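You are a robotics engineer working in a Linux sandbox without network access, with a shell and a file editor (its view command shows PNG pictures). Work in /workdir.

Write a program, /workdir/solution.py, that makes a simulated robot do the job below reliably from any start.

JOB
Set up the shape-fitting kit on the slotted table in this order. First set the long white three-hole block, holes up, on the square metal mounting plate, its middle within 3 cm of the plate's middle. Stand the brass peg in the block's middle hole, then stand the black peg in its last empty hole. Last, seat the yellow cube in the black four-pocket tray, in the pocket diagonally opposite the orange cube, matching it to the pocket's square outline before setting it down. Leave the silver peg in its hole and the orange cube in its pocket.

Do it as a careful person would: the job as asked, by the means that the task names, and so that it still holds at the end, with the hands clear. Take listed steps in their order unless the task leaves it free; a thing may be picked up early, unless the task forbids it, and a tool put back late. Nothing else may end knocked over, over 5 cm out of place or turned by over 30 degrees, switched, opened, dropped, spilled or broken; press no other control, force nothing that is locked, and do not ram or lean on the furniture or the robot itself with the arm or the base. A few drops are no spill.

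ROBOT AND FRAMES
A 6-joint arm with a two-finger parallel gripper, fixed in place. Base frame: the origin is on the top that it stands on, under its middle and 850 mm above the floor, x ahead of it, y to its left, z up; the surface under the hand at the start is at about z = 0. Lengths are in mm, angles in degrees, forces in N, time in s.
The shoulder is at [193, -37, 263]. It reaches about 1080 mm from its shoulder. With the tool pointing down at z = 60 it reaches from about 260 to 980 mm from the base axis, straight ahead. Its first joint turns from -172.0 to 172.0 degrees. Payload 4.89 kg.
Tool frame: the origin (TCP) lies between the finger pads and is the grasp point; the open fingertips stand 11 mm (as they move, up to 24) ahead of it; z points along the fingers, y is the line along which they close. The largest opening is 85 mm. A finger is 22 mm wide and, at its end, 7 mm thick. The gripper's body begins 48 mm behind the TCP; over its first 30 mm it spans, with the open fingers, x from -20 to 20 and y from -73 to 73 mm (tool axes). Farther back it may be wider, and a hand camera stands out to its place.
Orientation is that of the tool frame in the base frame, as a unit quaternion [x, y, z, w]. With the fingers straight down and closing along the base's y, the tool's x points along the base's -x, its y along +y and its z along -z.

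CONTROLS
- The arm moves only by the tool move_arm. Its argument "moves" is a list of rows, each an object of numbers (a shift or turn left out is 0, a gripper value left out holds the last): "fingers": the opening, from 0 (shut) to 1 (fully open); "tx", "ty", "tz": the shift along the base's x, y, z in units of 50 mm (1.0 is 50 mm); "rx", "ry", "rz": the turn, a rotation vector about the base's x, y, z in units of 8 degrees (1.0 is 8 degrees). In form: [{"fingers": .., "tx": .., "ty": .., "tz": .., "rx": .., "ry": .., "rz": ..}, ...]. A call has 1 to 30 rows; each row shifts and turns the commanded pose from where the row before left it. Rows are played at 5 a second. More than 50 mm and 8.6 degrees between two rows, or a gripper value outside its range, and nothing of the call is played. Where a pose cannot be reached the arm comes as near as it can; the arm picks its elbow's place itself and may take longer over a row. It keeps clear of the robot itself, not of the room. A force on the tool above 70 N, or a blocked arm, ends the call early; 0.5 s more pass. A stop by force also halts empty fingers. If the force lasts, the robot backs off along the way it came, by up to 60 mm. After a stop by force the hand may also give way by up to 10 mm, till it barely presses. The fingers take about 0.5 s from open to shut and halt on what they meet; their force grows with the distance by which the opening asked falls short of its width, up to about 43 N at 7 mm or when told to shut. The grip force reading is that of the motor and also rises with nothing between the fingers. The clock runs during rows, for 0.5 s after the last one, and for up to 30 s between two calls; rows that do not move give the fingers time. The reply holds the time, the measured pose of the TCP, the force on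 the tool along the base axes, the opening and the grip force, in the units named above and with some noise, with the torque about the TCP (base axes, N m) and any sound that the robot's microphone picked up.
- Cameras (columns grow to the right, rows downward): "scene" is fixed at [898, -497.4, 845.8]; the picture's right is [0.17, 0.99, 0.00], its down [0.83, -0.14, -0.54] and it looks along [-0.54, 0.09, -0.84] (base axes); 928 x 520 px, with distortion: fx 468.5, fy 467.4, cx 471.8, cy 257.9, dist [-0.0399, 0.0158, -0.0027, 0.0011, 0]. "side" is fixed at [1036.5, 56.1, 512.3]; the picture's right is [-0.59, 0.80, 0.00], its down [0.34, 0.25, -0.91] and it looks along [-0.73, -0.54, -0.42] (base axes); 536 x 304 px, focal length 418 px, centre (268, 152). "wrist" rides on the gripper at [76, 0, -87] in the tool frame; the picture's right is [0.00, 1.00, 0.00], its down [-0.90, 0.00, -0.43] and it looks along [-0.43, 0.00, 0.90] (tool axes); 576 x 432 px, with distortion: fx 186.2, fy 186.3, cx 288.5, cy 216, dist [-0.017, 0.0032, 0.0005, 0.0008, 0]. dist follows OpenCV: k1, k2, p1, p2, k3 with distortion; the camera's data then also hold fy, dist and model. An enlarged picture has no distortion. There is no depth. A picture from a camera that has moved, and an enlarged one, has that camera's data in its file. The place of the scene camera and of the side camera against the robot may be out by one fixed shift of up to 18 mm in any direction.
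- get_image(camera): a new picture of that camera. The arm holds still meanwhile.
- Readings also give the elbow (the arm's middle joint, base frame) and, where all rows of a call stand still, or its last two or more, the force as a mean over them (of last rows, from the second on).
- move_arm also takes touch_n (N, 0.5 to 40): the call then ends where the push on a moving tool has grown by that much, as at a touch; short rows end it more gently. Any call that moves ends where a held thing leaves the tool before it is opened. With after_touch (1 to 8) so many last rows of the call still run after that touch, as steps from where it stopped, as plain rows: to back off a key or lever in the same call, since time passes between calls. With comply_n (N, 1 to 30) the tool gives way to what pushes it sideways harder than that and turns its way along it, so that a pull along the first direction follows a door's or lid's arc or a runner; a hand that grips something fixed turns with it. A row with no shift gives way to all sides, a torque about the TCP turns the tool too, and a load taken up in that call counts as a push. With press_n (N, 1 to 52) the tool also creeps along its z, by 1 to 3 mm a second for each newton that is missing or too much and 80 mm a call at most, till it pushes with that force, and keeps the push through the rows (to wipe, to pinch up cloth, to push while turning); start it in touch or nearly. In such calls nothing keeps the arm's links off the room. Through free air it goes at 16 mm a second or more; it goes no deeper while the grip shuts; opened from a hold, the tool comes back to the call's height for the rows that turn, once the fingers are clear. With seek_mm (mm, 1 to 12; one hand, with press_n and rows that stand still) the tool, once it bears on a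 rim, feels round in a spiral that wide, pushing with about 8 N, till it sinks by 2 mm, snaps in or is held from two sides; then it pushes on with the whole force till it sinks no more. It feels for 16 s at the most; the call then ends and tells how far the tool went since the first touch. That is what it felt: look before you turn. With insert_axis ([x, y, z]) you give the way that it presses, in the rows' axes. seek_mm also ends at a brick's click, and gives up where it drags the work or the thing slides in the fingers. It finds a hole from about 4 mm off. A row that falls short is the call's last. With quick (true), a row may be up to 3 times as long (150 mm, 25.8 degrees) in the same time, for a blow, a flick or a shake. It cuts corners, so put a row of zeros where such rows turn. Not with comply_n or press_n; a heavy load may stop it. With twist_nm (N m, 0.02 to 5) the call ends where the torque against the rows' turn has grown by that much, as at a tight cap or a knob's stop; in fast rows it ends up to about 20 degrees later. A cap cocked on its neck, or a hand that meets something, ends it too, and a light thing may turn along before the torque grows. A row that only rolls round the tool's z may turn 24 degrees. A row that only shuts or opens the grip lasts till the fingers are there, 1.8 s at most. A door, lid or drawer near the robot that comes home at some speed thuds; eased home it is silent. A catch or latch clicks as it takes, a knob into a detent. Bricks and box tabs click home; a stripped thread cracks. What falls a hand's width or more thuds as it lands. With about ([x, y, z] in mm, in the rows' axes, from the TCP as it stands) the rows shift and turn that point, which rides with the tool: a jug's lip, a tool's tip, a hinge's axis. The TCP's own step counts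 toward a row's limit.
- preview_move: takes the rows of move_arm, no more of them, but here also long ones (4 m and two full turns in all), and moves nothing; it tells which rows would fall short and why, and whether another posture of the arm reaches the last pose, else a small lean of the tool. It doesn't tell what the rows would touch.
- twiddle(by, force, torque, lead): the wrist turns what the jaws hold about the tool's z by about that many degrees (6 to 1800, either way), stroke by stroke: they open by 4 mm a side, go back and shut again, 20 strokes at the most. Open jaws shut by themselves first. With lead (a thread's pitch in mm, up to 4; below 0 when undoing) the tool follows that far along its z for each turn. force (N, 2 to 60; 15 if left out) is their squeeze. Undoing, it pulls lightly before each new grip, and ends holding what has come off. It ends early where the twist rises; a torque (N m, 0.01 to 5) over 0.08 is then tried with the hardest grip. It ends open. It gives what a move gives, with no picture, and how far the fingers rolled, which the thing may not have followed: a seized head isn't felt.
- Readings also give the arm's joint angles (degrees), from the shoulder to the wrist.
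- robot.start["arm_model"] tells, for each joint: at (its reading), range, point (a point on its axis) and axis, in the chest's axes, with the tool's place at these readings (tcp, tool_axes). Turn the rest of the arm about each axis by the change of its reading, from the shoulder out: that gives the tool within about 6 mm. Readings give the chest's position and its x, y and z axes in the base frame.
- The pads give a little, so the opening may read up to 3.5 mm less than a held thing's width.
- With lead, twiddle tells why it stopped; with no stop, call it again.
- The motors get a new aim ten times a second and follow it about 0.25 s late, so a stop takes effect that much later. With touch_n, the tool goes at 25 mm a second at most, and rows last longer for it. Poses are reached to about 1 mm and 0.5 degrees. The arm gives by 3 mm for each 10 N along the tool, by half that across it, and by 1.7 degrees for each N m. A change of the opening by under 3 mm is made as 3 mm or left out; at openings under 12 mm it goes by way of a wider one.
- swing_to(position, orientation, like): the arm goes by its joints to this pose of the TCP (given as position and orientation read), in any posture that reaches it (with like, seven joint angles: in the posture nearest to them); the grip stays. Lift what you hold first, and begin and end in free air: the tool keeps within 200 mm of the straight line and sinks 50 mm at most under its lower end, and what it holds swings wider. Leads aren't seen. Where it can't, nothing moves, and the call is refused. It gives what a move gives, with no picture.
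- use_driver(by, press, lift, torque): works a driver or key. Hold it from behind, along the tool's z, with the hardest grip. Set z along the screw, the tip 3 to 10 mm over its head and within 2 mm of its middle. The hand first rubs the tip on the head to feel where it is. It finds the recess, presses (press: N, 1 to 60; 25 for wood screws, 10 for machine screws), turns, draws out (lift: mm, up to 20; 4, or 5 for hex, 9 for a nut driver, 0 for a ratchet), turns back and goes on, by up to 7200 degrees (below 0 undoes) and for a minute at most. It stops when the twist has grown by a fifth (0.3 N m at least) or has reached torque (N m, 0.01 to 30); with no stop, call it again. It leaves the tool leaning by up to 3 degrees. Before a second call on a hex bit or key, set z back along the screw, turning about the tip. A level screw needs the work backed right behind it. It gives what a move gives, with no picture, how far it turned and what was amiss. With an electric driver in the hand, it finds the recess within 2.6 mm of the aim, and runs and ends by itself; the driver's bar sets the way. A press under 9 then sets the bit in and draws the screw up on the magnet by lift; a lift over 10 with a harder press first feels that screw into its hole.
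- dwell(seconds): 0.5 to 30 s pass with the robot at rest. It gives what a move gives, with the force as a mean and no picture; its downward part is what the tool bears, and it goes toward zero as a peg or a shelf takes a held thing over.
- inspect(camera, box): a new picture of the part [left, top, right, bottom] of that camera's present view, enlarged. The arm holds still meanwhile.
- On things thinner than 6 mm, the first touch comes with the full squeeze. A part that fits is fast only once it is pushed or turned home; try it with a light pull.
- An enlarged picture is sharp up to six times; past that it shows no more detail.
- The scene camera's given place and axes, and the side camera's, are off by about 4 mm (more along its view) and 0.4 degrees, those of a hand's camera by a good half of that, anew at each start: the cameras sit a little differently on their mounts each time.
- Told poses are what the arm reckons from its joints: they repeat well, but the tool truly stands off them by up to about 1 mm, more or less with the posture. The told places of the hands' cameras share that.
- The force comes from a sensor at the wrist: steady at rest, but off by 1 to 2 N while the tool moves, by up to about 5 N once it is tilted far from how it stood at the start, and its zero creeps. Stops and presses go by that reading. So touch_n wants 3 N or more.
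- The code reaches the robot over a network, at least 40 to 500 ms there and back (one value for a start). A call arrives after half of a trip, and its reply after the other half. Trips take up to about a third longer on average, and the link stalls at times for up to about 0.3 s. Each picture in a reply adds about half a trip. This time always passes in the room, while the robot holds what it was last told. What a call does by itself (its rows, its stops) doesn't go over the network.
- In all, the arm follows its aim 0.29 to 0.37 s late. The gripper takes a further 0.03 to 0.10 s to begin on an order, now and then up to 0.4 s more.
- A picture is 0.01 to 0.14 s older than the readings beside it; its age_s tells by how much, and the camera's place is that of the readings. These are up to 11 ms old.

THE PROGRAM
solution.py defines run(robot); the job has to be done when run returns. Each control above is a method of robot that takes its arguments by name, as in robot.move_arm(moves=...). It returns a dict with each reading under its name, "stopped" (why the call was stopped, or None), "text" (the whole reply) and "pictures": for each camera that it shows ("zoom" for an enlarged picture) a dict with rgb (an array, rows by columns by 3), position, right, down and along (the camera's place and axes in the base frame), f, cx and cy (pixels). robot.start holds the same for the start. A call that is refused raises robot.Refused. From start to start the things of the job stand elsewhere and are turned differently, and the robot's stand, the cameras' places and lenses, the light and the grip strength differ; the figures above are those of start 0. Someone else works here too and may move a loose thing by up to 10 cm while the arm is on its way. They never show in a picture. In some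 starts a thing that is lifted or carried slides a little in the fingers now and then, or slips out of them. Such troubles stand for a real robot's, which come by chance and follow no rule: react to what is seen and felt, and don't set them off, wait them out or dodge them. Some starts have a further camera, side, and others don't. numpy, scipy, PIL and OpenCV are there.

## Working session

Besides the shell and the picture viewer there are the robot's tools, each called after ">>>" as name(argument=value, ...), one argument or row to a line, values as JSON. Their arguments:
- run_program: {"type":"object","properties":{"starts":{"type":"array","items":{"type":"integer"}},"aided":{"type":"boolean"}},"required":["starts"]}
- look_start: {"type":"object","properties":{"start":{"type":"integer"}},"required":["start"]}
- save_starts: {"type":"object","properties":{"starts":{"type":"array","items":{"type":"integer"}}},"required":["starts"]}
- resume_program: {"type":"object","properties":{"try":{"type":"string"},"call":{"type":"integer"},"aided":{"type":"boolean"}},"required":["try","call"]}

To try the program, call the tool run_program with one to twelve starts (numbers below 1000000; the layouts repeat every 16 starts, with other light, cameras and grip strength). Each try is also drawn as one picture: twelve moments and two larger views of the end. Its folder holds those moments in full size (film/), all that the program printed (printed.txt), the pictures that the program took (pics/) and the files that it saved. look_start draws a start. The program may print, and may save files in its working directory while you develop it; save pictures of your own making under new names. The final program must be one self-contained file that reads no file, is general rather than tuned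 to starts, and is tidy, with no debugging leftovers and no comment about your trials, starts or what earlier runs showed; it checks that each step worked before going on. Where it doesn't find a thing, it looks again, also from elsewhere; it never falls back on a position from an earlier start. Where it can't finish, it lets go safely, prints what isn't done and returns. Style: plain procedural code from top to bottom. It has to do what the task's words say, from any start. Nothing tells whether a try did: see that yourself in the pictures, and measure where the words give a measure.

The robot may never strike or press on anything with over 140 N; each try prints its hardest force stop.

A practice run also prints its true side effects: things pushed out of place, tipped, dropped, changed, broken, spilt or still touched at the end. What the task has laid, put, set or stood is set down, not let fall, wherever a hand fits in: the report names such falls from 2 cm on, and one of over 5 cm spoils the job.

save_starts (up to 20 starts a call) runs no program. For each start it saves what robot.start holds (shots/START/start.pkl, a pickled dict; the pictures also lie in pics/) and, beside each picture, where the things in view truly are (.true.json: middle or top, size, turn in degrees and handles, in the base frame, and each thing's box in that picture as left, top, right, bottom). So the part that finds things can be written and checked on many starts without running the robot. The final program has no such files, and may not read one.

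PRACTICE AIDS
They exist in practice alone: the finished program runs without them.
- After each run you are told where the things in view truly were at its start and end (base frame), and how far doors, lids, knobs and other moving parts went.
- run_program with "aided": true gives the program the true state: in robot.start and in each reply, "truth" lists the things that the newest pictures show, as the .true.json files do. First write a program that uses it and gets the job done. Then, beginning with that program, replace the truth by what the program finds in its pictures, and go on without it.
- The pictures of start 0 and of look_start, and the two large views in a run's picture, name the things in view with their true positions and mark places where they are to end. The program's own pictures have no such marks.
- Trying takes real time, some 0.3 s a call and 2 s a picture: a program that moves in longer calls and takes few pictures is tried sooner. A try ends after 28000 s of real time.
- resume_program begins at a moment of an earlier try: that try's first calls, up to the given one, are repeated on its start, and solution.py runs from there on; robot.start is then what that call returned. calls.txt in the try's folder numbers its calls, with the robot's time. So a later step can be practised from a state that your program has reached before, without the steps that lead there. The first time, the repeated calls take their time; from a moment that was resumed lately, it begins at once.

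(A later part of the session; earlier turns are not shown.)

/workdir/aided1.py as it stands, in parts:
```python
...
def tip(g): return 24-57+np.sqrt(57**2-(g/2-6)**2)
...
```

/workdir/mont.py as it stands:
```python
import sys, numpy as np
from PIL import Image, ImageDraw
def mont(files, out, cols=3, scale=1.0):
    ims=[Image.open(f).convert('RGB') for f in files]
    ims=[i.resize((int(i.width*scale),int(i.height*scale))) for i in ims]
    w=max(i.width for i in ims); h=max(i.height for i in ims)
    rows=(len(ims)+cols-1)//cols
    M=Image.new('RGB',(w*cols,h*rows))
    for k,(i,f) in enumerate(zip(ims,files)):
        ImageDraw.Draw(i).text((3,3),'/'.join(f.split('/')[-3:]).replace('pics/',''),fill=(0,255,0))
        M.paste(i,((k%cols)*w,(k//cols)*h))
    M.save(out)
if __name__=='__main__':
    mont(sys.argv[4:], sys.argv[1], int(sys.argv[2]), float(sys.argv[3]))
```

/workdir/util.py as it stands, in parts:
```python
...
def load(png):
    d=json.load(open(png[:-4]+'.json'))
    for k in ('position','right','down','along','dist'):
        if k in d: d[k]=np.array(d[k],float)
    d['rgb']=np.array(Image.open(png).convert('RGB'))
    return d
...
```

>>> run_program(
  starts=[1,2,4,5,6,7,8,9,10,11,12,13],
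  aided=true,
)

```text
start 1: the program ran to its end; ended at 197 s after 105 calls; force stops 0; side effects: none; picture: runs/006_start1/film.png
truly, at the start (base frame, mm): peg block middle [437.0, -161.0, 15.0], turned 90.0 degrees; mounting plate top [215.0, -551.0, 15.0], turned 90.0 degrees; brass peg middle [325.0, -200.0, 30.0], turned 90.0 degrees; peg block's middle hole top [437.0, -161.0, 5.0], turned 90.0 degrees; plastic peg middle [558.0, -310.0, 30.0], turned -71.0 degrees; peg block's right hole top [437.0, -116.0, 5.0], turned 90.0 degrees; yellow cube middle [651.0, -635.0, 25.0], turned -2.0 degrees; pallet's back right pocket top [516.0, -520.0, 4.0], turned 90.0 degrees; aluminium peg middle [437.0, -206.0, 35.0], turned 90.0 degrees; feeder power switch middle [571.0, -191.0, 115.0], turned to -12.0 degrees (shut -12.0, open 12.0); cube pallet middle [545.0, -550.0, 9.0], turned 90.0 degrees; orange cube middle [575.0, -579.0, 29.0], turned 90.0 degrees; socket screw middle [610.0, -176.0, 104.0], turned 173.0 degrees; hopper lid middle [653.0, -171.0, 148.0], turned to -0.0 degrees (shut 0.0, open 110.0); socket screw middle [654.0, -201.0, 104.0], turned 95.0 degrees
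truly, at the end (base frame, mm): peg block middle [214.0, -551.0, 30.0], turned 90.0 degrees; mounting plate top [215.0, -551.0, 15.0], turned 90.0 degrees; brass peg middle [214.0, -552.0, 50.0], turned 60.0 degrees; peg block's middle hole top [214.0, -551.0, 20.0], turned 90.0 degrees; plastic peg middle [215.0, -506.0, 50.0], turned -100.0 degrees; peg block's right hole top [214.0, -506.0, 20.0], turned 90.0 degrees; yellow cube middle [516.0, -520.0, 29.0], turned -90.0 degrees; pallet's back right pocket top [516.0, -520.0, 4.0], turned 90.0 degrees; orange cube middle [575.0, -579.0, 29.0], turned 90.0 degrees; cube pallet middle [545.0, -550.0, 9.0], turned 90.0 degrees; aluminium peg middle [215.0, -596.0, 50.0], turned 90.0 degrees; feeder power switch middle [571.0, -191.0, 115.0], turned to -12.0 degrees (shut -12.0, open 12.0); drilled aluminium bar middle [829.0, -554.0, 6.0], turned 90.0 degrees; socket screw middle [654.0, -201.0, 104.0], turned 95.0 degrees; blue cube middle [575.0, -849.0, 25.0], turned 93.0 degrees; socket screw middle [610.0, -176.0, 104.0], turned 173.0 degrees
truly, parts that move: feeder power switch turns from -12 (shut) to 12 (open) degrees: -12 at the start, -12 to -12 on the way, -12 at the end; hopper lid turns from 0 (shut) to 110 (open) degrees: -0 at the start, -0 to -0 on the way, -0 at the end

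start 2: the program ran to its end; ended at 99 s after 62 calls; force stops 0; side effects: none; picture: runs/006_start2/film.png
truly, at the start (base frame, mm): peg block middle [309.0, -425.0, 15.0], turned 0.0 degrees; mounting plate top [248.0, -215.0, 15.0], turned 0.0 degrees; brass peg middle [600.0, -325.0, 30.0], turned 0.0 degrees; peg block's middle hole top [309.0, -425.0, 5.0], turned 0.0 degrees; plastic peg middle [448.0, -649.0, 30.0], turned -3.0 degrees; peg block's right hole top [354.0, -425.0, 5.0], turned 0.0 degrees; yellow cube middle [101.0, -863.0, 25.0], turned -156.0 degrees; pallet's back right pocket top [279.0, -516.0, 4.0], turned 0.0 degrees; blue cube middle [-49.0, -575.0, 25.0], turned 3.0 degrees; orange cube middle [220.0, -575.0, 29.0], turned 0.0 degrees; cube pallet middle [250.0, -545.0, 9.0], turned 0.0 degrees; aluminium peg middle [264.0, -425.0, 35.0], turned 0.0 degrees
truly, at the end (base frame, mm): peg block middle [309.0, -425.0, 15.0], turned 0.0 degrees; mounting plate top [248.0, -215.0, 15.0], turned 0.0 degrees; brass peg middle [600.0, -325.0, 30.0], turned 0.0 degrees; peg block's middle hole top [309.0, -425.0, 5.0], turned 0.0 degrees; plastic peg middle [448.0, -649.0, 30.0], turned -3.0 degrees; peg block's right hole top [354.0, -425.0, 5.0], turned 0.0 degrees; yellow cube middle [101.0, -863.0, 25.0], turned -156.0 degrees; pallet's back right pocket top [279.0, -516.0, 4.0], turned 0.0 degrees; aluminium peg middle [264.0, -425.0, 35.0], turned 0.0 degrees; cube pallet middle [250.0, -545.0, 9.0], turned 0.0 degrees; orange cube middle [220.0, -575.0, 29.0], turned 0.0 degrees; feeder power switch middle [608.0, -571.0, 115.0], turned to -12.0 degrees (shut -12.0, open 12.0); socket screw middle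 [599.0, -654.0, 104.0], turned 5.0 degrees; socket screw middle [624.0, -610.0, 104.0], turned 83.0 degrees; hopper lid middle [628.0, -653.0, 148.0], turned to -0.0 degrees (shut 0.0, open 110.0); blue cube middle [-49.0, -575.0, 25.0], turned 3.0 degrees
truly, parts that move: feeder power switch turns from -12 (shut) to 12 (open) degrees: -12 at the start, -12 to -12 on the way, -12 at the end; hopper lid turns from 0 (shut) to 110 (open) degrees: -0 at the start, -0 to -0 on the way, -0 at the end; pendant power button slides from 0 (shut) to 2 (open) mm: -0 at the start, -0 to -0 on the way, -0 at the end; emergency stop button slides from 0 (shut) to 5 (open) mm: 0 at the start, 0 to 0 on the way, 0 at the end

start 4: the program ran to its end; ended at 111 s after 62 calls; force stops 0; side effects: none; picture: runs/006_start4/film.png
truly, at the start (base frame, mm): peg block middle [541.0, -150.0, 15.0], turned 0.0 degrees; mounting plate top [348.0, -215.0, 15.0], turned 0.0 degrees; brass peg middle [700.0, -325.0, 30.0], turned 0.0 degrees; peg block's middle hole top [541.0, -150.0, 5.0], turned 0.0 degrees; plastic peg middle [758.0, -439.0, 30.0], turned -18.0 degrees; peg block's right hole top [586.0, -150.0, 5.0], turned 0.0 degrees; yellow cube middle [77.0, -714.0, 25.0], turned 23.0 degrees; pallet's back right pocket top [379.0, -516.0, 4.0], turned 0.0 degrees; blue cube middle [51.0, -575.0, 25.0], turned 3.0 degrees; orange cube middle [320.0, -575.0, 29.0], turned 0.0 degrees; cube pallet middle [350.0, -545.0, 9.0], turned 0.0 degrees; drilled aluminium bar middle [346.0, -829.0, 6.0], turned 0.0 degrees; pendant power button middle [73.0, -950.0, 44.0], slid to -0.0 (shut 0.0, open 2.0)
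truly, at the end (base frame, mm): peg block middle [541.0, -150.0, 15.0], turned 0.0 degrees; mounting plate top [348.0, -215.0, 15.0], turned 0.0 degrees; brass peg middle [700.0, -325.0, 30.0], turned 0.0 degrees; peg block's middle hole top [541.0, -150.0, 5.0], turned 0.0 degrees; plastic peg middle [758.0, -439.0, 30.0], turned -18.0 degrees; peg block's right hole top [586.0, -150.0, 5.0], turned 0.0 degrees; yellow cube middle [77.0, -714.0, 25.0], turned 23.0 degrees; pallet's back right pocket top [379.0, -516.0, 4.0], turned 0.0 degrees; aluminium peg middle [496.0, -150.0, 35.0], turned 0.0 degrees
truly, parts that move: pendant power button slides from 0 (shut) to 2 (open) mm: -0 at the start, -0 to -0 on the way, -0 at the end; feeder power switch turns from -12 (shut) to 12 (open) degrees: -12 at the start, -12 to -12 on the way, -12 at the end; hopper lid turns from 0 (shut) to 110 (open) degrees: -0 at the start, -0 to -0 on the way, -0 at the end; emergency stop button slides from 0 (shut) to 5 (open) mm: 0 at the start, 0 to 0 on the way, 0 at the end

start 5: the program ran to its end; ended at 160 s after 108 calls; force stops 0; side effects: none; picture: runs/006_start5/film.png
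truly, at the start (base frame, mm): peg block middle [351.0, -475.0, 15.0], turned 90.0 degrees; mounting plate top [215.0, -551.0, 15.0], turned 90.0 degrees; brass peg middle [325.0, -200.0, 30.0], turned 90.0 degrees; peg block's middle hole top [351.0, -475.0, 5.0], turned 90.0 degrees; plastic peg middle [440.0, -357.0, 30.0], turned 164.0 degrees; peg block's right hole top [351.0, -430.0, 5.0], turned 90.0 degrees; yellow cube middle [439.0, -765.0, 25.0], turned -58.0 degrees; pallet's back right pocket top [516.0, -520.0, 4.0], turned 90.0 degrees; aluminium peg middle [351.0, -520.0, 35.0], turned 90.0 degrees; cube pallet middle [545.0, -550.0, 9.0], turned 90.0 degrees; orange cube middle [575.0, -579.0, 29.0], turned 90.0 degrees; feeder power switch middle [571.0, -191.0, 115.0], turned to -12.0 degrees (shut -12.0, open 12.0); hopper lid middle [653.0, -171.0, 148.0], turned to -0.0 degrees (shut 0.0, open 110.0)
truly, at the end (base frame, mm): peg block middle [214.0, -551.0, 30.0], turned 90.0 degrees; mounting plate top [215.0, -551.0, 15.0], turned 90.0 degrees; brass peg middle [214.0, -551.0, 50.0], turned 60.0 degrees; peg block's middle hole top [214.0, -551.0, 20.0], turned 90.0 degrees; plastic peg middle [362.0, -413.0, 10.0], turned 90.0 degrees; peg block's right hole top [214.0, -506.0, 20.0], turned 90.0 degrees; yellow cube middle [517.0, -520.0, 29.0], turned -90.0 degrees; pallet's back right pocket top [516.0, -520.0, 4.0], turned 90.0 degrees; orange cube middle [575.0, -579.0, 29.0], turned 90.0 degrees; cube pallet middle [545.0, -550.0, 9.0], turned 90.0 degrees; aluminium peg middle [215.0, -596.0, 50.0], turned 90.0 degrees; feeder power switch middle [571.0, -191.0, 115.0], turned to -12.0 degrees (shut -12.0, open 12.0); drilled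 aluminium bar middle [829.0, -554.0, 6.0], turned 90.0 degrees; blue cube middle [575.0, -849.0, 25.0], turned 93.0 degrees; hopper lid middle [653.0, -171.0, 148.0], turned to -0.0 degrees (shut 0.0, open 110.0); screw feeder middle [670.0, -171.0, 75.0], turned 90.0 degrees
truly, parts that move: feeder power switch turns from -12 (shut) to 12 (open) degrees: -12 at the start, -12 to -12 on the way, -12 at the end; hopper lid turns from 0 (shut) to 110 (open) degrees: -0 at the start, -0 to -0 on the way, -0 at the end

start 6: the program ran to its end; ended at 110 s after 62 calls; force stops 0; side effects: none; picture: runs/006_start6/film.png
truly, at the start (base frame, mm): peg block middle [552.0, -229.0, 15.0], turned 0.0 degrees; mounting plate top [248.0, -215.0, 15.0], turned 0.0 degrees; brass peg middle [600.0, -325.0, 30.0], turned 0.0 degrees; peg block's middle hole top [552.0, -229.0, 5.0], turned 0.0 degrees; plastic peg middle [399.0, -454.0, 30.0], turned 62.0 degrees; peg block's right hole top [597.0, -229.0, 5.0], turned 0.0 degrees; yellow cube middle [199.0, -684.0, 25.0], turned -101.0 degrees; pallet's back right pocket top [279.0, -516.0, 4.0], turned 0.0 degrees; cube pallet middle [250.0, -545.0, 9.0], turned 0.0 degrees; orange cube middle [220.0, -575.0, 29.0], turned 0.0 degrees; feeder power switch middle [608.0, -571.0, 115.0], turned to -12.0 degrees (shut -12.0, open 12.0); aluminium peg middle [507.0, -229.0, 35.0], turned 0.0 degrees; socket screw middle [624.0, -610.0, 104.0], turned 83.0 degrees; socket screw middle [599.0, -654.0, 104.0], turned 5.0 degrees; hopper lid middle [628.0, -653.0, 148.0], turned to -0.0 degrees (shut 0.0, open 110.0); socket screw middle [653.0, -645.0, 104.0], turned 35.0 degrees
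truly, at the end (base frame, mm): peg block middle [546.0, -228.0, 15.0], turned 0.0 degrees; mounting plate top [248.0, -215.0, 15.0], turned 0.0 degrees; brass peg middle [600.0, -325.0, 30.0], turned 0.0 degrees; peg block's middle hole top [546.0, -228.0, 5.0], turned 0.0 degrees; plastic peg middle [399.0, -454.0, 30.0], turned 62.0 degrees; peg block's right hole top [591.0, -228.0, 5.0], turned 0.0 degrees; yellow cube middle [199.0, -684.0, 25.0], turned -101.0 degrees; pallet's back right pocket top [279.0, -516.0, 4.0], turned 0.0 degrees; aluminium peg middle [502.0, -228.0, 35.0], turned 0.0 degrees; feeder power switch middle [608.0, -571.0, 115.0], turned to -12.0 degrees (shut -12.0, open 12.0); socket screw middle [624.0, -610.0, 104.0], turned 83.0 degrees; feeder cord middle [730.0, -555.0, 14.0]; socket screw middle [599.0, -654.0, 104.0], turned 5.0 degrees; socket screw middle [653.0, -645.0, 104.0], turned 35.0 degrees; hopper lid middle [628.0, -653.0, 148.0], turned to -0.0 degrees (shut 0.0, open 110.0)
truly, parts that move: feeder power switch turns from -12 (shut) to 12 (open) degrees: -12 at the start, -12 to -12 on the way, -12 at the end; hopper lid turns from 0 (shut) to 110 (open) degrees: -0 at the start, -0 to -0 on the way, -0 at the end; pendant power button slides from 0 (shut) to 2 (open) mm: -0 at the start, -0 to -0 on the way, -0 at the end; emergency stop button slides from 0 (shut) to 5 (open) mm: 0 at the start, 0 to 0 on the way, 0 at the end

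start 7: the program ran to its end; ended at 214 s after 122 calls; force stops 0; side effects: none; picture: runs/006_start7/film.png
truly, at the start (base frame, mm): peg block middle [378.0, -403.0, 15.0], turned 90.0 degrees; mounting plate top [215.0, -551.0, 15.0], turned 90.0 degrees; brass peg middle [325.0, -200.0, 30.0], turned 90.0 degrees; peg block's middle hole top [378.0, -403.0, 5.0], turned 90.0 degrees; plastic peg middle [450.0, -116.0, 30.0], turned -156.0 degrees; peg block's right hole top [378.0, -358.0, 5.0], turned 90.0 degrees; yellow cube middle [761.0, -715.0, 25.0], turned 124.0 degrees; pallet's back right pocket top [516.0, -520.0, 4.0], turned 90.0 degrees; feeder power switch middle [571.0, -191.0, 115.0], turned to -12.0 degrees (shut -12.0, open 12.0); hopper lid middle [653.0, -171.0, 148.0], turned to -0.0 degrees (shut 0.0, open 110.0); socket screw middle [610.0, -176.0, 104.0], turned 173.0 degrees; socket screw middle [645.0, -147.0, 104.0], turned 125.0 degrees; socket screw middle [654.0, -201.0, 104.0], turned 95.0 degrees; screw feeder middle [670.0, -171.0, 75.0], turned 90.0 degrees; feeder cord middle [555.0, -70.0, 14.0]; feeder plug middle [702.0, -60.0, 29.0], turned 90.0 degrees
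truly, at the end (base frame, mm): peg block middle [213.0, -551.0, 30.0], turned 90.0 degrees; mounting plate top [215.0, -551.0, 15.0], turned 90.0 degrees; brass peg middle [324.0, -198.0, 30.0], turned 93.0 degrees; peg block's middle hole top [213.0, -551.0, 20.0], turned 90.0 degrees; plastic peg middle [213.0, -507.0, 50.0], turned 144.0 degrees; peg block's right hole top [213.0, -506.0, 20.0], turned 90.0 degrees; yellow cube middle [516.0, -519.0, 29.0], turned 90.0 degrees; pallet's back right pocket top [516.0, -520.0, 4.0], turned 90.0 degrees; orange cube middle [575.0, -579.0, 29.0], turned 90.0 degrees; cube pallet middle [545.0, -550.0, 9.0], turned 90.0 degrees; aluminium peg middle [214.0, -596.0, 50.0], turned 90.0 degrees; feeder power switch middle [571.0, -191.0, 115.0], turned to -12.0 degrees (shut -12.0, open 12.0); socket screw middle [654.0, -201.0, 104.0], turned 95.0 degrees; drilled aluminium bar middle [829.0, -554.0, 6.0], turned 90.0 degrees; socket screw middle [610.0, -176.0, 104.0], turned 173.0 degrees; blue cube middle [575.0, -849.0, 25.0], turned 93.0 degrees
truly, parts that move: feeder power switch turns from -12 (shut) to 12 (open) degrees: -12 at the start, -12 to -12 on the way, -12 at the end; hopper lid turns from 0 (shut) to 110 (open) degrees: -0 at the start, -0 to -0 on the way, -0 at the end; emergency stop button slides from 0 (shut) to 5 (open) mm: 0 at the start, 0 to 0 on the way, 0 at the end; pendant power button slides from 0 (shut) to 2 (open) mm: -0 at the start, -0 to -0 on the way, -0 at the end

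start 8: the program ran to its end; ended at 188 s after 113 calls; force stops 0; side effects: none; picture: runs/006_start8/film.png
truly, at the start (base frame, mm): peg block middle [337.0, -231.0, 15.0], turned 90.0 degrees; mounting plate top [165.0, -552.0, 15.0], turned 90.0 degrees; brass peg middle [275.0, -200.0, 30.0], turned 90.0 degrees; peg block's middle hole top [337.0, -231.0, 5.0], turned 90.0 degrees; plastic peg middle [597.0, -476.0, 30.0], turned 131.0 degrees; peg block's right hole top [337.0, -186.0, 5.0], turned 90.0 degrees; yellow cube middle [625.0, -584.0, 25.0], turned 102.0 degrees; pallet's back right pocket top [466.0, -521.0, 4.0], turned 90.0 degrees; aluminium peg middle [337.0, -276.0, 35.0], turned 90.0 degrees; feeder power switch middle [521.0, -192.0, 115.0], turned to -12.0 degrees (shut -12.0, open 12.0)
truly, at the end (base frame, mm): peg block middle [165.0, -551.0, 30.0], turned 90.0 degrees; mounting plate top [165.0, -552.0, 15.0], turned 90.0 degrees; brass peg middle [165.0, -551.0, 50.0], turned 75.0 degrees; peg block's middle hole top [165.0, -551.0, 20.0], turned 90.0 degrees; plastic peg middle [166.0, -507.0, 50.0], turned 86.0 degrees; peg block's right hole top [165.0, -506.0, 20.0], turned 90.0 degrees; yellow cube middle [466.0, -520.0, 29.0], turned 90.0 degrees; pallet's back right pocket top [466.0, -521.0, 4.0], turned 90.0 degrees; orange cube middle [525.0, -580.0, 29.0], turned 90.0 degrees; cube pallet middle [495.0, -550.0, 9.0], turned 90.0 degrees; aluminium peg middle [166.0, -596.0, 50.0], turned 90.0 degrees; feeder power switch middle [521.0, -192.0, 115.0], turned to -12.0 degrees (shut -12.0, open 12.0); socket screw middle [604.0, -201.0, 104.0], turned 95.0 degrees; drilled aluminium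 bar middle [779.0, -554.0, 6.0], turned 90.0 degrees; blue cube middle [525.0, -849.0, 25.0], turned 93.0 degrees; socket screw middle [560.0, -176.0, 104.0], turned 173.0 degrees
truly, parts that move: feeder power switch turns from -12 (shut) to 12 (open) degrees: -12 at the start, -12 to -12 on the way, -12 at the end; hopper lid turns from 0 (shut) to 110 (open) degrees: -0 at the start, -0 to -0 on the way, -0 at the end; pendant power button slides from 0 (shut) to 2 (open) mm: -0 at the start, -0 to -0 on the way, -0 at the end; emergency stop button slides from 0 (shut) to 5 (open) mm: 0 at the start, 0 to 0 on the way, 0 at the end

start 9: the program ran to its end; ended at 262 s after 167 calls; force stops 0; side effects: none; picture: runs/006_start9/film.png
truly, at the start (base frame, mm): peg block middle [463.0, -171.0, 15.0], turned 0.0 degrees; mounting plate top [248.0, -215.0, 15.0], turned 0.0 degrees; brass peg middle [600.0, -325.0, 30.0], turned 0.0 degrees; peg block's middle hole top [463.0, -171.0, 5.0], turned 0.0 degrees; plastic peg middle [653.0, -459.0, 30.0], turned 74.0 degrees; peg block's right hole top [508.0, -171.0, 5.0], turned 0.0 degrees; yellow cube middle [68.0, -861.0, 25.0], turned -138.0 degrees; pallet's back right pocket top [279.0, -516.0, 4.0], turned 0.0 degrees; aluminium peg middle [418.0, -171.0, 35.0], turned 0.0 degrees
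truly, at the end (base frame, mm): peg block middle [247.0, -215.0, 30.0], turned 17.0 degrees; mounting plate top [248.0, -215.0, 15.0], turned 0.0 degrees; brass peg middle [246.0, -215.0, 50.0], turned -112.0 degrees; peg block's middle hole top [247.0, -215.0, 20.0], turned 17.0 degrees; plastic peg middle [290.0, -201.0, 50.0], turned -43.0 degrees; peg block's right hole top [290.0, -202.0, 20.0], turned 17.0 degrees; yellow cube middle [279.0, -516.0, 29.0], turned -87.0 degrees; pallet's back right pocket top [279.0, -515.0, 4.0], turned 0.0 degrees; orange cube middle [220.0, -575.0, 29.0], turned 0.0 degrees; cube pallet middle [250.0, -545.0, 9.0], turned 0.0 degrees; aluminium peg middle [204.0, -228.0, 50.0], turned 18.0 degrees; feeder power switch middle [608.0, -571.0, 115.0], turned to -12.0 degrees (shut -12.0, open 12.0); drilled aluminium bar middle [246.0, -829.0, 6.0], turned 0.0 degrees; socket screw middle [599.0, -654.0, 104.0], turned 5.0 degrees; blue cube middle [-49.0, -575.0, 25.0], turned 3.0 degrees; hopper lid middle [628.0, -653.0, 148.0], turned to -0.0 degrees (shut 0.0, open 110.0)
truly, parts that move: feeder power switch turns from -12 (shut) to 12 (open) degrees: -12 at the start, -12 to -12 on the way, -12 at the end; hopper lid turns from 0 (shut) to 110 (open) degrees: -0 at the start, -0 to -0 on the way, -0 at the end; pendant power button slides from 0 (shut) to 2 (open) mm: -0 at the start, -0 to -0 on the way, -0 at the end; emergency stop button slides from 0 (shut) to 5 (open) mm: 0 at the start, 0 to 0 on the way, 0 at the end

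start 10: the program ran to its end; ended at 202 s after 108 calls; force stops 0; side effects: none; picture: runs/006_start10/film.png
truly, at the start (base frame, mm): peg block middle [804.0, 170.0, 15.0], turned 45.0 degrees; mounting plate top [398.0, 94.0, 15.0], turned 45.0 degrees; brass peg middle [725.0, 265.0, 30.0], turned 45.0 degrees; peg block's middle hole top [804.0, 170.0, 5.0], turned 45.0 degrees; plastic peg middle [958.0, -107.0, 30.0], turned -1.0 degrees; peg block's right hole top [836.0, 202.0, 5.0], turned 45.0 degrees; yellow cube middle [518.0, -562.0, 25.0], turned 6.0 degrees; pallet's back right pocket top [633.0, -96.0, 4.0], turned 45.0 degrees; red cube middle [196.0, -89.0, 25.0], turned 23.0 degrees; cube pallet middle [633.0, -138.0, 9.0], turned 45.0 degrees; orange cube middle [633.0, -180.0, 29.0], turned 45.0 degrees; aluminium peg middle [772.0, 139.0, 35.0], turned 45.0 degrees; blue cube middle [121.0, -156.0, 25.0], turned 57.0 degrees
truly, at the end (base frame, mm): peg block middle [398.0, 93.0, 30.0], turned 45.0 degrees; mounting plate top [398.0, 94.0, 15.0], turned 45.0 degrees; brass peg middle [399.0, 92.0, 50.0], turned -107.0 degrees; peg block's middle hole top [398.0, 93.0, 20.0], turned 45.0 degrees; plastic peg middle [430.0, 124.0, 50.0], turned -151.0 degrees; peg block's right hole top [430.0, 125.0, 20.0], turned 45.0 degrees; yellow cube middle [634.0, -96.0, 29.0], turned 45.0 degrees; pallet's back right pocket top [633.0, -96.0, 4.0], turned 45.0 degrees; orange cube middle [633.0, -180.0, 29.0], turned 45.0 degrees; cube pallet middle [633.0, -138.0, 9.0], turned 45.0 degrees; aluminium peg middle [366.0, 61.0, 50.0], turned 45.0 degrees; feeder power switch middle [904.0, 97.0, 115.0], turned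 to -12.0 degrees (shut -12.0, open 12.0); socket screw middle [956.0, 32.0, 104.0], turned 50.0 degrees; drilled aluminium bar middle [831.0, -342.0, 6.0], turned 45.0 degrees; blue cube middle [442.0, -370.0, 25.0], turned 48.0 degrees; socket screw middle [943.0, 80.0, 104.0], turned 128.0 degrees
truly, parts that move: feeder power switch turns from -12 (shut) to 12 (open) degrees: -12 at the start, -12 to -12 on the way, -12 at the end; hopper lid turns from 0 (shut) to 110 (open) degrees: -0 at the start, -0 to -0 on the way, -0 at the end; pendant power button slides from 0 (shut) to 2 (open) mm: -0 at the start, -0 to -0 on the way, -0 at the end; emergency stop button slides from 0 (shut) to 5 (open) mm: 0 at the start, 0 to 0 on the way, 0 at the end

start 11: the program ran to its end; ended at 199 s after 105 calls; force stops 0; side effects: none; picture: runs/006_start11/film.png
truly, at the start (base frame, mm): peg block middle [229.0, -272.0, 15.0], turned 90.0 degrees; mounting plate top [215.0, -551.0, 15.0], turned 90.0 degrees; brass peg middle [325.0, -200.0, 30.0], turned 90.0 degrees; peg block's middle hole top [229.0, -272.0, 5.0], turned 90.0 degrees; plastic peg middle [308.0, -326.0, 30.0], turned 179.0 degrees; peg block's right hole top [229.0, -227.0, 5.0], turned 90.0 degrees; yellow cube middle [604.0, -753.0, 25.0], turned 93.0 degrees; pallet's back right pocket top [516.0, -520.0, 4.0], turned 90.0 degrees; aluminium peg middle [229.0, -317.0, 35.0], turned 90.0 degrees; cube pallet middle [545.0, -550.0, 9.0], turned 90.0 degrees; orange cube middle [575.0, -579.0, 29.0], turned 90.0 degrees; feeder power switch middle [571.0, -191.0, 115.0], turned to -12.0 degrees (shut -12.0, open 12.0)
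truly, at the end (base frame, mm): peg block middle [214.0, -551.0, 30.0], turned 90.0 degrees; mounting plate top [215.0, -551.0, 15.0], turned 90.0 degrees; brass peg middle [214.0, -551.0, 50.0], turned 60.0 degrees; peg block's middle hole top [214.0, -551.0, 20.0], turned 90.0 degrees; plastic peg middle [213.0, -506.0, 50.0], turned 164.0 degrees; peg block's right hole top [214.0, -506.0, 20.0], turned 90.0 degrees; yellow cube middle [516.0, -521.0, 29.0], turned 90.0 degrees; pallet's back right pocket top [516.0, -520.0, 4.0], turned 90.0 degrees; orange cube middle [575.0, -579.0, 29.0], turned 90.0 degrees; cube pallet middle [545.0, -550.0, 9.0], turned 90.0 degrees; aluminium peg middle [214.0, -596.0, 50.0], turned 90.0 degrees; feeder power switch middle [571.0, -191.0, 115.0], turned to -12.0 degrees (shut -12.0, open 12.0); drilled aluminium bar middle [829.0, -554.0, 6.0], turned 90.0 degrees; blue cube middle [575.0, -849.0, 25.0], turned 93.0 degrees; socket screw middle [610.0, -176.0, 104.0], turned 173.0 degrees; hopper lid middle [653.0, -171.0, 148.0], turned to -0.0 degrees (shut 0.0, open 110.0)
truly, parts that move: feeder power switch turns from -12 (shut) to 12 (open) degrees: -12 at the start, -12 to -12 on the way, -12 at the end; hopper lid turns from 0 (shut) to 110 (open) degrees: -0 at the start, -0 to -0 on the way, -0 at the end; emergency stop button slides from 0 (shut) to 5 (open) mm: 0 at the start, 0 to 0 on the way, 0 at the end

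start 12: the program ran to its end; ended at 122 s after 62 calls; force stops 0; side effects: none; picture: runs/006_start12/film.png
truly, at the start (base frame, mm): peg block middle [558.0, -348.0, 15.0], turned 0.0 degrees; mounting plate top [348.0, -215.0, 15.0], turned 0.0 degrees; brass peg middle [700.0, -325.0, 30.0], turned 0.0 degrees; peg block's middle hole top [558.0, -348.0, 5.0], turned 0.0 degrees; plastic peg middle [485.0, -597.0, 30.0], turned -159.0 degrees; peg block's right hole top [603.0, -348.0, 5.0], turned 0.0 degrees; yellow cube middle [62.0, -663.0, 25.0], turned 75.0 degrees; pallet's back right pocket top [379.0, -516.0, 4.0], turned 0.0 degrees; blue cube middle [51.0, -575.0, 25.0], turned 3.0 degrees; orange cube middle [320.0, -575.0, 29.0], turned 0.0 degrees; white cube middle [-73.0, -277.0, 25.0], turned -25.0 degrees; red cube middle [76.0, -202.0, 25.0], turned -22.0 degrees; cube pallet middle [350.0, -545.0, 9.0], turned 0.0 degrees; blue cube middle [-24.0, -196.0, 25.0], turned 12.0 degrees
truly, at the end (base frame, mm): peg block middle [558.0, -348.0, 15.0], turned 0.0 degrees; mounting plate top [348.0, -215.0, 15.0], turned 0.0 degrees; brass peg middle [700.0, -325.0, 30.0], turned 0.0 degrees; peg block's middle hole top [558.0, -348.0, 5.0], turned 0.0 degrees; plastic peg middle [485.0, -597.0, 30.0], turned -159.0 degrees; peg block's right hole top [603.0, -348.0, 5.0], turned 0.0 degrees; yellow cube middle [62.0, -663.0, 25.0], turned 75.0 degrees; pallet's back right pocket top [379.0, -516.0, 4.0], turned 0.0 degrees; aluminium peg middle [513.0, -348.0, 35.0], turned 0.0 degrees; feeder power switch middle [708.0, -571.0, 115.0], turned to -12.0 degrees (shut -12.0, open 12.0); cube pallet middle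 [350.0, -545.0, 9.0], turned 0.0 degrees; hopper lid middle [728.0, -653.0, 148.0], turned to -0.0 degrees (shut 0.0, open 110.0); orange cube middle [320.0, -575.0, 29.0], turned 0.0 degrees; feeder cord middle [830.0, -555.0, 14.0]; screw feeder middle [728.0, -670.0, 75.0], turned 0.0 degrees
truly, parts that move: feeder power switch turns from -12 (shut) to 12 (open) degrees: -12 at the start, -12 to -12 on the way, -12 at the end; hopper lid turns from 0 (shut) to 110 (open) degrees: -0 at the start, -0 to -0 on the way, -0 at the end; pendant power button slides from 0 (shut) to 2 (open) mm: -0 at the start, -0 to -0 on the way, -0 at the end; emergency stop button slides from 0 (shut) to 5 (open) mm: 0 at the start, 0 to 0 on the way, 0 at the end

start 13: the program ran to its end; ended at 166 s after 108 calls; force stops 0; side effects: none; picture: runs/006_start13/film.png
truly, at the start (base frame, mm): peg block middle [433.0, -145.0, 15.0], turned 90.0 degrees; mounting plate top [215.0, -501.0, 15.0], turned 90.0 degrees; brass peg middle [325.0, -150.0, 30.0], turned 90.0 degrees; peg block's middle hole top [433.0, -145.0, 5.0], turned 90.0 degrees; plastic peg middle [497.0, -175.0, 30.0], turned -127.0 degrees; peg block's right hole top [433.0, -100.0, 5.0], turned 90.0 degrees; yellow cube middle [710.0, -569.0, 25.0], turned -135.0 degrees; pallet's back right pocket top [516.0, -470.0, 4.0], turned 90.0 degrees; red cube middle [202.0, -774.0, 25.0], turned 68.0 degrees; orange cube middle [575.0, -529.0, 29.0], turned 90.0 degrees; cube pallet middle [545.0, -500.0, 9.0], turned 90.0 degrees; blue cube middle [196.0, -874.0, 25.0], turned 102.0 degrees
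truly, at the end (base frame, mm): peg block middle [214.0, -500.0, 30.0], turned 90.0 degrees; mounting plate top [215.0, -501.0, 15.0], turned 90.0 degrees; brass peg middle [214.0, -500.0, 50.0], turned 61.0 degrees; peg block's middle hole top [214.0, -500.0, 20.0], turned 90.0 degrees; plastic peg middle [539.0, -237.0, 10.0], turned -87.0 degrees; peg block's right hole top [214.0, -455.0, 20.0], turned 90.0 degrees; yellow cube middle [517.0, -470.0, 29.0], turned 180.0 degrees; pallet's back right pocket top [516.0, -470.0, 4.0], turned 90.0 degrees; orange cube middle [575.0, -529.0, 29.0], turned 90.0 degrees; cube pallet middle [545.0, -500.0, 9.0], turned 90.0 degrees; aluminium peg middle [214.0, -546.0, 50.0], turned 90.0 degrees; feeder power switch middle [571.0, -141.0, 115.0], turned to -12.0 degrees (shut -12.0, open 12.0); drilled aluminium bar middle [829.0, -504.0, 6.0], turned 90.0 degrees; socket screw middle [654.0, -151.0, 104.0], turned 95.0 degrees; blue cube middle [575.0, -799.0, 25.0], turned 93.0 degrees; socket screw middle [610.0, -126.0, 104.0], turned 173.0 degrees
truly, parts that move: feeder power switch turns from -12 (shut) to 12 (open) degrees: -12 at the start, -12 to -12 on the way, -12 at the end; hopper lid turns from 0 (shut) to 110 (open) degrees: -0 at the start, -0 to -0 on the way, -0 at the end; pendant power button slides from 0 (shut) to 2 (open) mm: -0 at the start, -0 to -0 on the way, -0 at the end; emergency stop button slides from 0 (shut) to 5 (open) mm: 0 at the start, 0 to 0 on the way, 0 at the end
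```

```bash
cd /workdir; grep -E "MOVED|STOP|SEEK|SHORT|SOUND" runs/006*/log.txt | sed 's/runs.006_//; s/log.txt://; s/the commanded pose.*//' | cut -c1-330; grep -h -A3 "pick peg" runs/006_start{2,6}/log.txt | head -9 | cut -c1-200; grep -h "grip " runs/006*/log.txt | awk '{printf "%s/%s ",$2,$3}'; echo; grep -h "^bearing" runs/006*/log.txt | awk '{printf "%d/%d ",$2,$3}'
```

```text
start12/   SHORT [ -71.7160065  -451.16614859  380.         -106.27493638    0.        ] [-11.9, -475.9, 357.7]
start12/   SHORT [ 123.17724531 -465.73451201  380.          -82.27493638    0.        ] [183.2, -490.3, 357.9]
start12/   SHORT [ 307.14657746 -399.77314724  380.          -58.27493638    0.        ] [366.9, -424.6, 357.3]
start12/   SHORT [ 448.38202111 -264.68737348  380.          -34.27493638    0.        ] [508.3, -289.2, 357.5]
start12/   SHORT [522.46268497 -83.83474824 380.         -10.27493638   0.        ] [582.3, -108.3, 357.3]
start12/   SHORT [ 780.22676578 -169.9217639   300.          -13.27493638   12.        ] [840.0, -194.8, 277.2]
start12/   SHORT [ 692.46764605 -384.16751125  300.          -31.27493638   12.        ] [752.2, -409.0, 277.1]
start12/   SHORT [ 542.79818646 -560.80826595  300.          -49.27493638   12.        ] [602.3, -585.8, 277.4]
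start12/   SHORT [ 345.86907652 -682.55320019  300.          -67.27493638   12.        ] [405.3, -707.0, 277.3]
start12/   SHORT [ 120.95710961 -737.48507157  300.          -85.27493638   12.        ] [181.0, -761.9, 277.3]
start12/   SHORT [-109.9217639  -720.22676578  300.         -103.27493638   12.        ] [-50.2, -745.3, 277.6]
start12/   SHORT [ 356.64205807 -186.27170676  200.           73.25763866    0.        ] [416.1, -210.5, 174.9]
start12/   SHORT [ 323.95999278 -197.05346683  140.         -216.74236134    0.        ] [382.2, -221.6, 114.9]
start12/   SHORT [ 330.05346683 -239.04000722  200.         -126.74236134    0.        ] [388.4, -263.8, 175.2]
start12/   SHORT [ 558. -348.  154.    0.    0.] [616.9, -372.2, 129.0]
start12/   SHORT [ 558. -348.  154.    0.    0.] [616.8, -372.2, 129.2]
start12/   SHORT [ 558. -348.   89.    0.    0.] [616.8, -372.1, 63.5]
start13/   STOP 126.8 [434.8, -290.1, 230.0] stopped in row 7: the held thing left the tool; 
start2/   SHORT [-138.65087177 -425.95519852  380.         -115.00272904    0.        ] [-30.3, -520.6, 347.4]
start2/   SHORT [  51.77498598 -469.92802549  380.          -91.00272904    0.        ] [160.9, -565.3, 347.1]
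start2/   SHORT [ 243.62302338 -432.6460277   380.          -67.00272904    0.        ] [352.2, -527.6, 347.0]
start2/   SHORT [ 403.72097188 -320.55560125  380.          -43.00272904    0.        ] [512.2, -415.7, 347.0]
start2/   SHORT [ 504.38644173 -153.03819919  380.          -19.00272904    0.        ] [612.9, -247.8, 346.5]
start2/   SHORT [ 746.10284796 -277.24155897  300.          -22.00272904   12.        ] [854.7, -372.3, 266.4]
start2/   SHORT [ 626.85023113 -475.68983116  300.          -40.00272904   12.        ] [735.3, -571.0, 266.7]
start2/   SHORT [ 452.1103642  -627.57426834  300.          -58.00272904   12.        ] [560.6, -722.9, 266.9]
start2/   SHORT [ 238.98800283 -718.02736357  300.          -76.00272904   12.        ] [347.6, -813.2, 266.8]
start2/   SHORT [   8.34504866 -738.19493767  300.          -94.00272904   12.        ] [116.8, -833.7, 266.6]
start2/   SHORT [-217.24155897 -686.10284796  300.         -112.00272904   12.        ] [-109.0, -781.2, 266.9]
start2/   SHORT [ 262.46772499 -188.71911467  200.           61.16705304    0.        ] [374.9, -381.2, 208.7]
start2/   SHORT [ 228.25229936 -192.41619342  140.         -228.83294696    0.        ] [341.5, -384.9, 148.1]
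start2/   SHORT [ 225.41619342 -234.74770064  200.         -138.83294696    0.        ] [338.6, -427.7, 208.1]
start2/   SHORT [ 3.03000000e+02 -4.25000000e+02  1.67000000e+02  1.42108547e-14
start2/   SHORT [ 3.03000000e+02 -4.25000000e+02  1.67000000e+02  1.42108547e-14
start2/   SHORT [ 3.03000000e+02 -4.25000000e+02  1.02000000e+02  1.42108547e-14
start4/   SHORT [ -71.7160065  -451.16614859  380.         -106.27493638    0.        ] [-20.5, -496.5, 357.6]
start4/   SHORT [ 123.17724531 -465.73451201  380.          -82.27493638    0.        ] [174.5, -511.3, 357.6]
start4/   SHORT [ 307.14657746 -399.77314724  380.          -58.27493638    0.        ] [358.4, -445.6, 357.8]
start4/   SHORT [ 448.38202111 -264.68737348  380.          -34.27493638    0.        ] [499.8, -310.4, 357.4]
start4/   SHORT [522.46268497 -83.83474824 380.         -10.27493638   0.        ] [573.5, -129.7, 357.4]
start4/   SHORT [ 780.22676578 -169.9217639   300.          -13.27493638   12.        ] [831.3, -216.2, 277.7]
start4/   SHORT [ 692.46764605 -384.16751125  300.          -31.27493638   12.        ] [743.7, -430.7, 277.4]
start4/   SHORT [ 542.79818646 -560.80826595  300.          -49.27493638   12.        ] [594.0, -607.0, 277.0]
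start4/   SHORT [ 345.86907652 -682.55320019  300.          -67.27493638   12.        ] [397.1, -728.8, 277.5]
start4/   SHORT [ 120.95710961 -737.48507157  300.          -85.27493638   12.        ] [171.8, -783.4, 277.4]
start4/   SHORT [-109.9217639  -720.22676578  300.         -103.27493638   12.        ] [-58.8, -765.8, 277.7]
start4/   SHORT [ 356.64205807 -186.27170676  200.           73.25763866    0.        ] [408.1, -232.0, 175.4]
start4/   SHORT [ 323.95999278 -197.05346683  140.         -216.74236134    0.        ] [374.3, -242.6, 115.9]
start4/   SHORT [ 330.05346683 -239.04000722  200.         -126.74236134    0.        ] [380.2, -284.5, 175.2]
start4/   SHORT [ 5.41000000e+02 -1.50000000e+02  1.54000000e+02 -7.10542736e-15
start4/   SHORT [ 5.41000000e+02 -1.50000000e+02  1.54000000e+02 -7.10542736e-15
start4/   SHORT [ 5.41000000e+02 -1.50000000e+02  8.90000000e+01 -7.10542736e-15
start5/   STOP 120.7 [325.9, -452.6, 230.2] stopped in row 8: the held thing left the tool; 
start6/   SHORT [-138.65087177 -425.95519852  380.         -115.00272904    0.        ] [-13.3, -480.2, 357.4]
start6/   SHORT [  51.77498598 -469.92802549  380.          -91.00272904    0.        ] [178.3, -524.4, 357.5]
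start6/   SHORT [ 243.62302338 -432.6460277   380.          -67.00272904    0.        ] [369.2, -487.2, 356.9]
start6/   SHORT [ 403.72097188 -320.55560125  380.          -43.00272904    0.        ] [529.4, -374.5, 357.3]
start6/   SHORT [ 504.38644173 -153.03819919  380.          -19.00272904    0.        ] [630.2, -207.6, 357.4]
start6/   SHORT [ 746.10284796 -277.24155897  300.          -22.00272904   12.        ] [872.1, -331.5, 276.5]
start6/   SHORT [ 626.85023113 -475.68983116  300.          -40.00272904   12.        ] [752.9, -530.4, 277.0]
start6/   SHORT [ 452.1103642  -627.57426834  300.          -58.00272904   12.        ] [577.6, -682.4, 276.9]
start6/   SHORT [ 238.98800283 -718.02736357  300.          -76.00272904   12.        ] [364.7, -772.8, 277.3]
start6/   SHORT [   8.34504866 -738.19493767  300.          -94.00272904   12.        ] [133.7, -792.6, 276.7]
start6/   SHORT [-217.24155897 -686.10284796  300.         -112.00272904   12.        ] [-92.1, -740.7, 277.0]
start6/   SHORT [ 262.46772499 -188.71911467  200.           61.16705304    0.        ] [387.9, -243.8, 177.3]
start6/   SHORT [ 228.25229936 -192.41619342  140.         -228.83294696    0.        ] [354.5, -246.8, 117.3]
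start6/   SHORT [ 225.41619342 -234.74770064  200.         -138.83294696    0.        ] [350.9, -289.4, 177.4]
start6/   SHORT [ 552. -229.  154.    0.    0.] [677.5, -283.3, 131.2]
start6/   SHORT [ 552. -229.  154.    0.    0.] [677.7, -283.4, 131.3]
start6/   SHORT [ 552. -229.   89.    0.    0.] [678.0, -283.6, 66.7]
start6/   MOVED peg block [ 552. -229.   15.] [ 546. -228.   15.] 0.0 0 tcp [551.7, -227.9, 153.5]
start7/   STOP 107.1 [325.0, -199.2, 131.8] stopped in row 5: the held thing left the tool; 
start7/   STOP 126.8 [328.1, -219.8, 229.9] stopped in row 4: the held thing left the tool; 
start7/  SEEK [515.6, -517.7, 51.7] [-0.5, 0.7, 1.7] stopped in row 5: it sank and bears again, or is held from two sides; 
start8/   SHORT [ -22.19429056 -462.75706218  380.         -100.07176043    0.        ] [-3.8, -460.8, 374.8]
start8/   SHORT [ 173.13203325 -456.18104197  380.          -76.07176043    0.        ] [191.7, -453.8, 374.9]
start8/   SHORT [ 348.89680073 -370.72717533  380.          -52.07176043    0.        ] [367.0, -369.0, 374.1]
start8/   SHORT [ 474.70868683 -221.17121212  380.          -28.07176043    0.        ] [493.3, -218.6, 374.8]
start8/   SHORT [528.81367346 -33.37273706 380.          -4.07176043   0.        ] [546.9, -31.6, 374.3]
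start8/   SHORT [794.37062556 -91.10315204 300.          -7.07176043  12.        ] [812.9, -89.0, 294.6]
start8/   SHORT [ 730.2755466  -313.57724987  300.          -25.07176043   12.        ] [748.5, -311.4, 294.5]
start8/   SHORT [ 600.56922704 -505.35622166  300.          -43.07176043   12.        ] [618.8, -503.4, 293.7]
start8/   SHORT [ 417.94822518 -647.66740546  300.          -61.07176043   12.        ] [435.6, -646.0, 294.6]
start8/   SHORT [ 200.28875707 -726.58039104  300.          -79.07176043   12.        ] [218.3, -724.4, 294.3]
start8/   SHORT [ -31.10315204 -734.37062556  300.          -97.07176043   12.        ] [-13.0, -732.4, 294.8]
start8/   SHORT [ 190.77683968 -536.65221396  200.           30.76998823    0.        ] [209.7, -534.9, 194.6]
start8/   SHORT [ 141.76160032 -533.02694595  140.         -219.23001177    0.        ] [159.6, -530.8, 133.8]
start8/   SHORT [ 135.52844199 -557.60600288  200.         -169.23001177    0.        ] [153.3, -555.8, 194.1]
start8/   SHORT [ 337. -243.  160.  -90.    0.] [354.9, -240.9, 154.3]
start8/   SHORT [ 337. -243.  160.  -90.    0.] [354.8, -240.8, 154.4]
start8/   SHORT [ 337. -243.   95.  -90.    0.] [354.6, -240.9, 89.6]
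start9/   SHORT [-138.65087177 -425.95519852  380.         -115.00272904    0.        ] [20.0, -453.6, 373.3]
start9/   SHORT [  51.77498598 -469.92802549  380.          -91.00272904    0.        ] [210.8, -496.6, 373.4]
start9/   SHORT [ 243.62302338 -432.6460277   380.          -67.00272904    0.        ] [402.8, -459.2, 373.5]
start9/   SHORT [ 403.72097188 -320.55560125  380.          -43.00272904    0.        ] [562.4, -347.5, 373.3]
start9/   SHORT [ 504.38644173 -153.03819919  380.          -19.00272904    0.        ] [663.3, -179.7, 373.5]
start9/   SHORT [ 746.10284796 -277.24155897  300.          -22.00272904   12.        ] [905.2, -303.8, 292.8]
start9/   SHORT [ 626.85023113 -475.68983116  300.          -40.00272904   12.        ] [785.3, -502.5, 292.8]
start9/   SHORT [ 452.1103642  -627.57426834  300.          -58.00272904   12.        ] [610.6, -654.4, 293.2]
start9/   SHORT [ 238.98800283 -718.02736357  300.          -76.00272904   12.        ] [397.9, -745.4, 293.2]
start9/   SHORT [   8.34504866 -738.19493767  300.          -94.00272904   12.        ] [166.8, -765.2, 293.6]
start9/   SHORT [-217.24155897 -686.10284796  300.         -112.00272904   12.        ] [-58.4, -713.0, 293.1]
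start9/   SHORT [ 262.46772499 -188.71911467  200.           61.16705304    0.        ] [420.8, -215.8, 193.6]
start9/   SHORT [ 228.25229936 -192.41619342  140.         -228.83294696    0.        ] [387.5, -219.2, 133.4]
start9/   SHORT [ 225.41619342 -234.74770064  200.         -138.83294696    0.        ] [384.3, -261.4, 193.7]
start9/   SHORT [ 463. -171.  154.    0.    0.] [622.5, -197.2, 147.4]
start9/   SHORT [ 463. -171.  154.    0.    0.] [622.4, -197.2, 147.2]
start9/   SHORT [ 463. -171.   89.    0.    0.] [622.1, -197.5, 82.3]
start9/   SHORT [ 463. -171.   24.    0.    0.] [622.3, -197.4, 17.2]
start9/   SHORT [ 463. -171.   24.    0.    0.] [622.7, -198.3, 23.7]
start9/   SHORT [ 463. -171.  154.    0.    0.] [622.0, -197.5, 147.7]
start9/   SHORT [ 463. -171.  154.    0.    0.] [622.0, -197.5, 147.6]
start9/   SHORT [ 463. -171.  154.    0.    0.] [622.3, -197.6, 147.9]
start9/   SHORT [ 463. -171.  154.    0.    0.] [622.2, -197.6, 147.9]
start9/   SHORT [ 463. -171.   89.    0.    0.] [622.2, -197.3, 82.3]
start9/   SHORT [ 463. -171.   24.    0.    0.] [621.9, -198.1, 17.5]
start9/   SHORT [ 463. -171.   24.    0.    0.] [622.8, -197.6, 23.8]
start9/   SHORT [ 463. -171.  154.    0.    0.] [621.7, -197.4, 147.9]
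start9/   SHORT [ 463. -171.  154.    0.    0.] [621.8, -197.5, 147.7]
start9/   SHORT [ 463. -171.  154.    0.    0.] [622.2, -197.6, 147.8]
start9/   SHORT [ 463. -171.  154.    0.    0.] [622.2, -197.6, 147.9]
start9/   SHORT [ 463. -171.   89.    0.    0.] [621.4, -197.3, 82.3]
start9/   SHORT [ 463. -171.   24.    0.    0.] [622.0, -197.6, 17.2]
start9/   SHORT [ 463. -171.   24.    0.    0.] [621.9, -198.0, 23.6]
start9/   STOP 107.4 [621.6, -197.5, 64.9] stopped in row 3: the held thing left the tool; 
start9/   STOP 151.8 [599.5, -324.8, 154.2] stopped in row 6: the held thing left the tool; 
start9/   STOP 166.2 [598.8, -324.7, 135.1] stopped in row 5: the held thing left the tool; 
pick peg block [ 309. -425.   15.]
   SHORT [ 3.03000000e+02 -4.25000000e+02  1.67000000e+02  1.42108547e-14
  0.00000000e+00] [416.0, -617.8, 175.1]
   SHORT [ 3.03000000e+02 -4.25000000e+02  1.67000000e+02  1.42108547e-14
--
pick peg block [ 309. -425.   15.]
  chose [ 303. -425.   37.    0.    0.] clear 14.0
pick peg block [ 309. -425.   15.]
  chose [ 303. -425.   37.    0.    0.] clear 14.0
60.0/32.2 19.5/32.9 19.5/33.2 50.0/32.5 60.0/34.4 19.5/34.7 20.0/34.4 49.9/34.5 60.1/22.2 19.6/23.1 20.0/22.6 50.1/22.4 60.0/32.1 19.5/31.6 19.5/32.2 50.0/31.8 60.2/24.0 19.5/24.1 19.5/24.1 49.9/24.2 60.0/36.9 19.6/36.4 19.6/37.0 20.0/36.8 50.0/36.8 63.6/19.6 20.0/20.1 19.6/19.6 53.2/19.8 0.0/17.3 0.0/18.6 0.0/18.6 66.3/22.1 20.1/22.5 19.5/23.1 19.5/22.6 19.5/23.2 54.1/22.2 
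-48/-70 -9/-12 -48/-35 -58/-60 -45/-60 -67/-70 -58/-51 -48/-64 -67/-57 -48/-68 -52/-68 -67/-61 
```

```bash
cd /workdir
python3 -c "
from util import *
ims=[]
for d in ['006_start5','006_start13']:
    S=pickle.load(open(f'runs/{d}/shots.pkl','rb'))
    ims+=[s['cam']['rgb'][:432,:576] for s in S if s['tag'].startswith('lying')]
S=pickle.load(open('runs/006_start10/shots.pkl','rb'))
ims+=[s['cam']['rgb'] for s in S if s['tag'] in ('peg block held','brass peg low','brass peg at','brass peg near','plastic peg near','yellow cube held','yellow cube near')]
ims=[cv2.resize(i,(480,360)) for i in ims]
Image.fromarray(np.vstack([np.hstack(ims[i:i+3]) for i in (0,3,6)])).save('pics/a.png')
"
```

```text
(no output)
```

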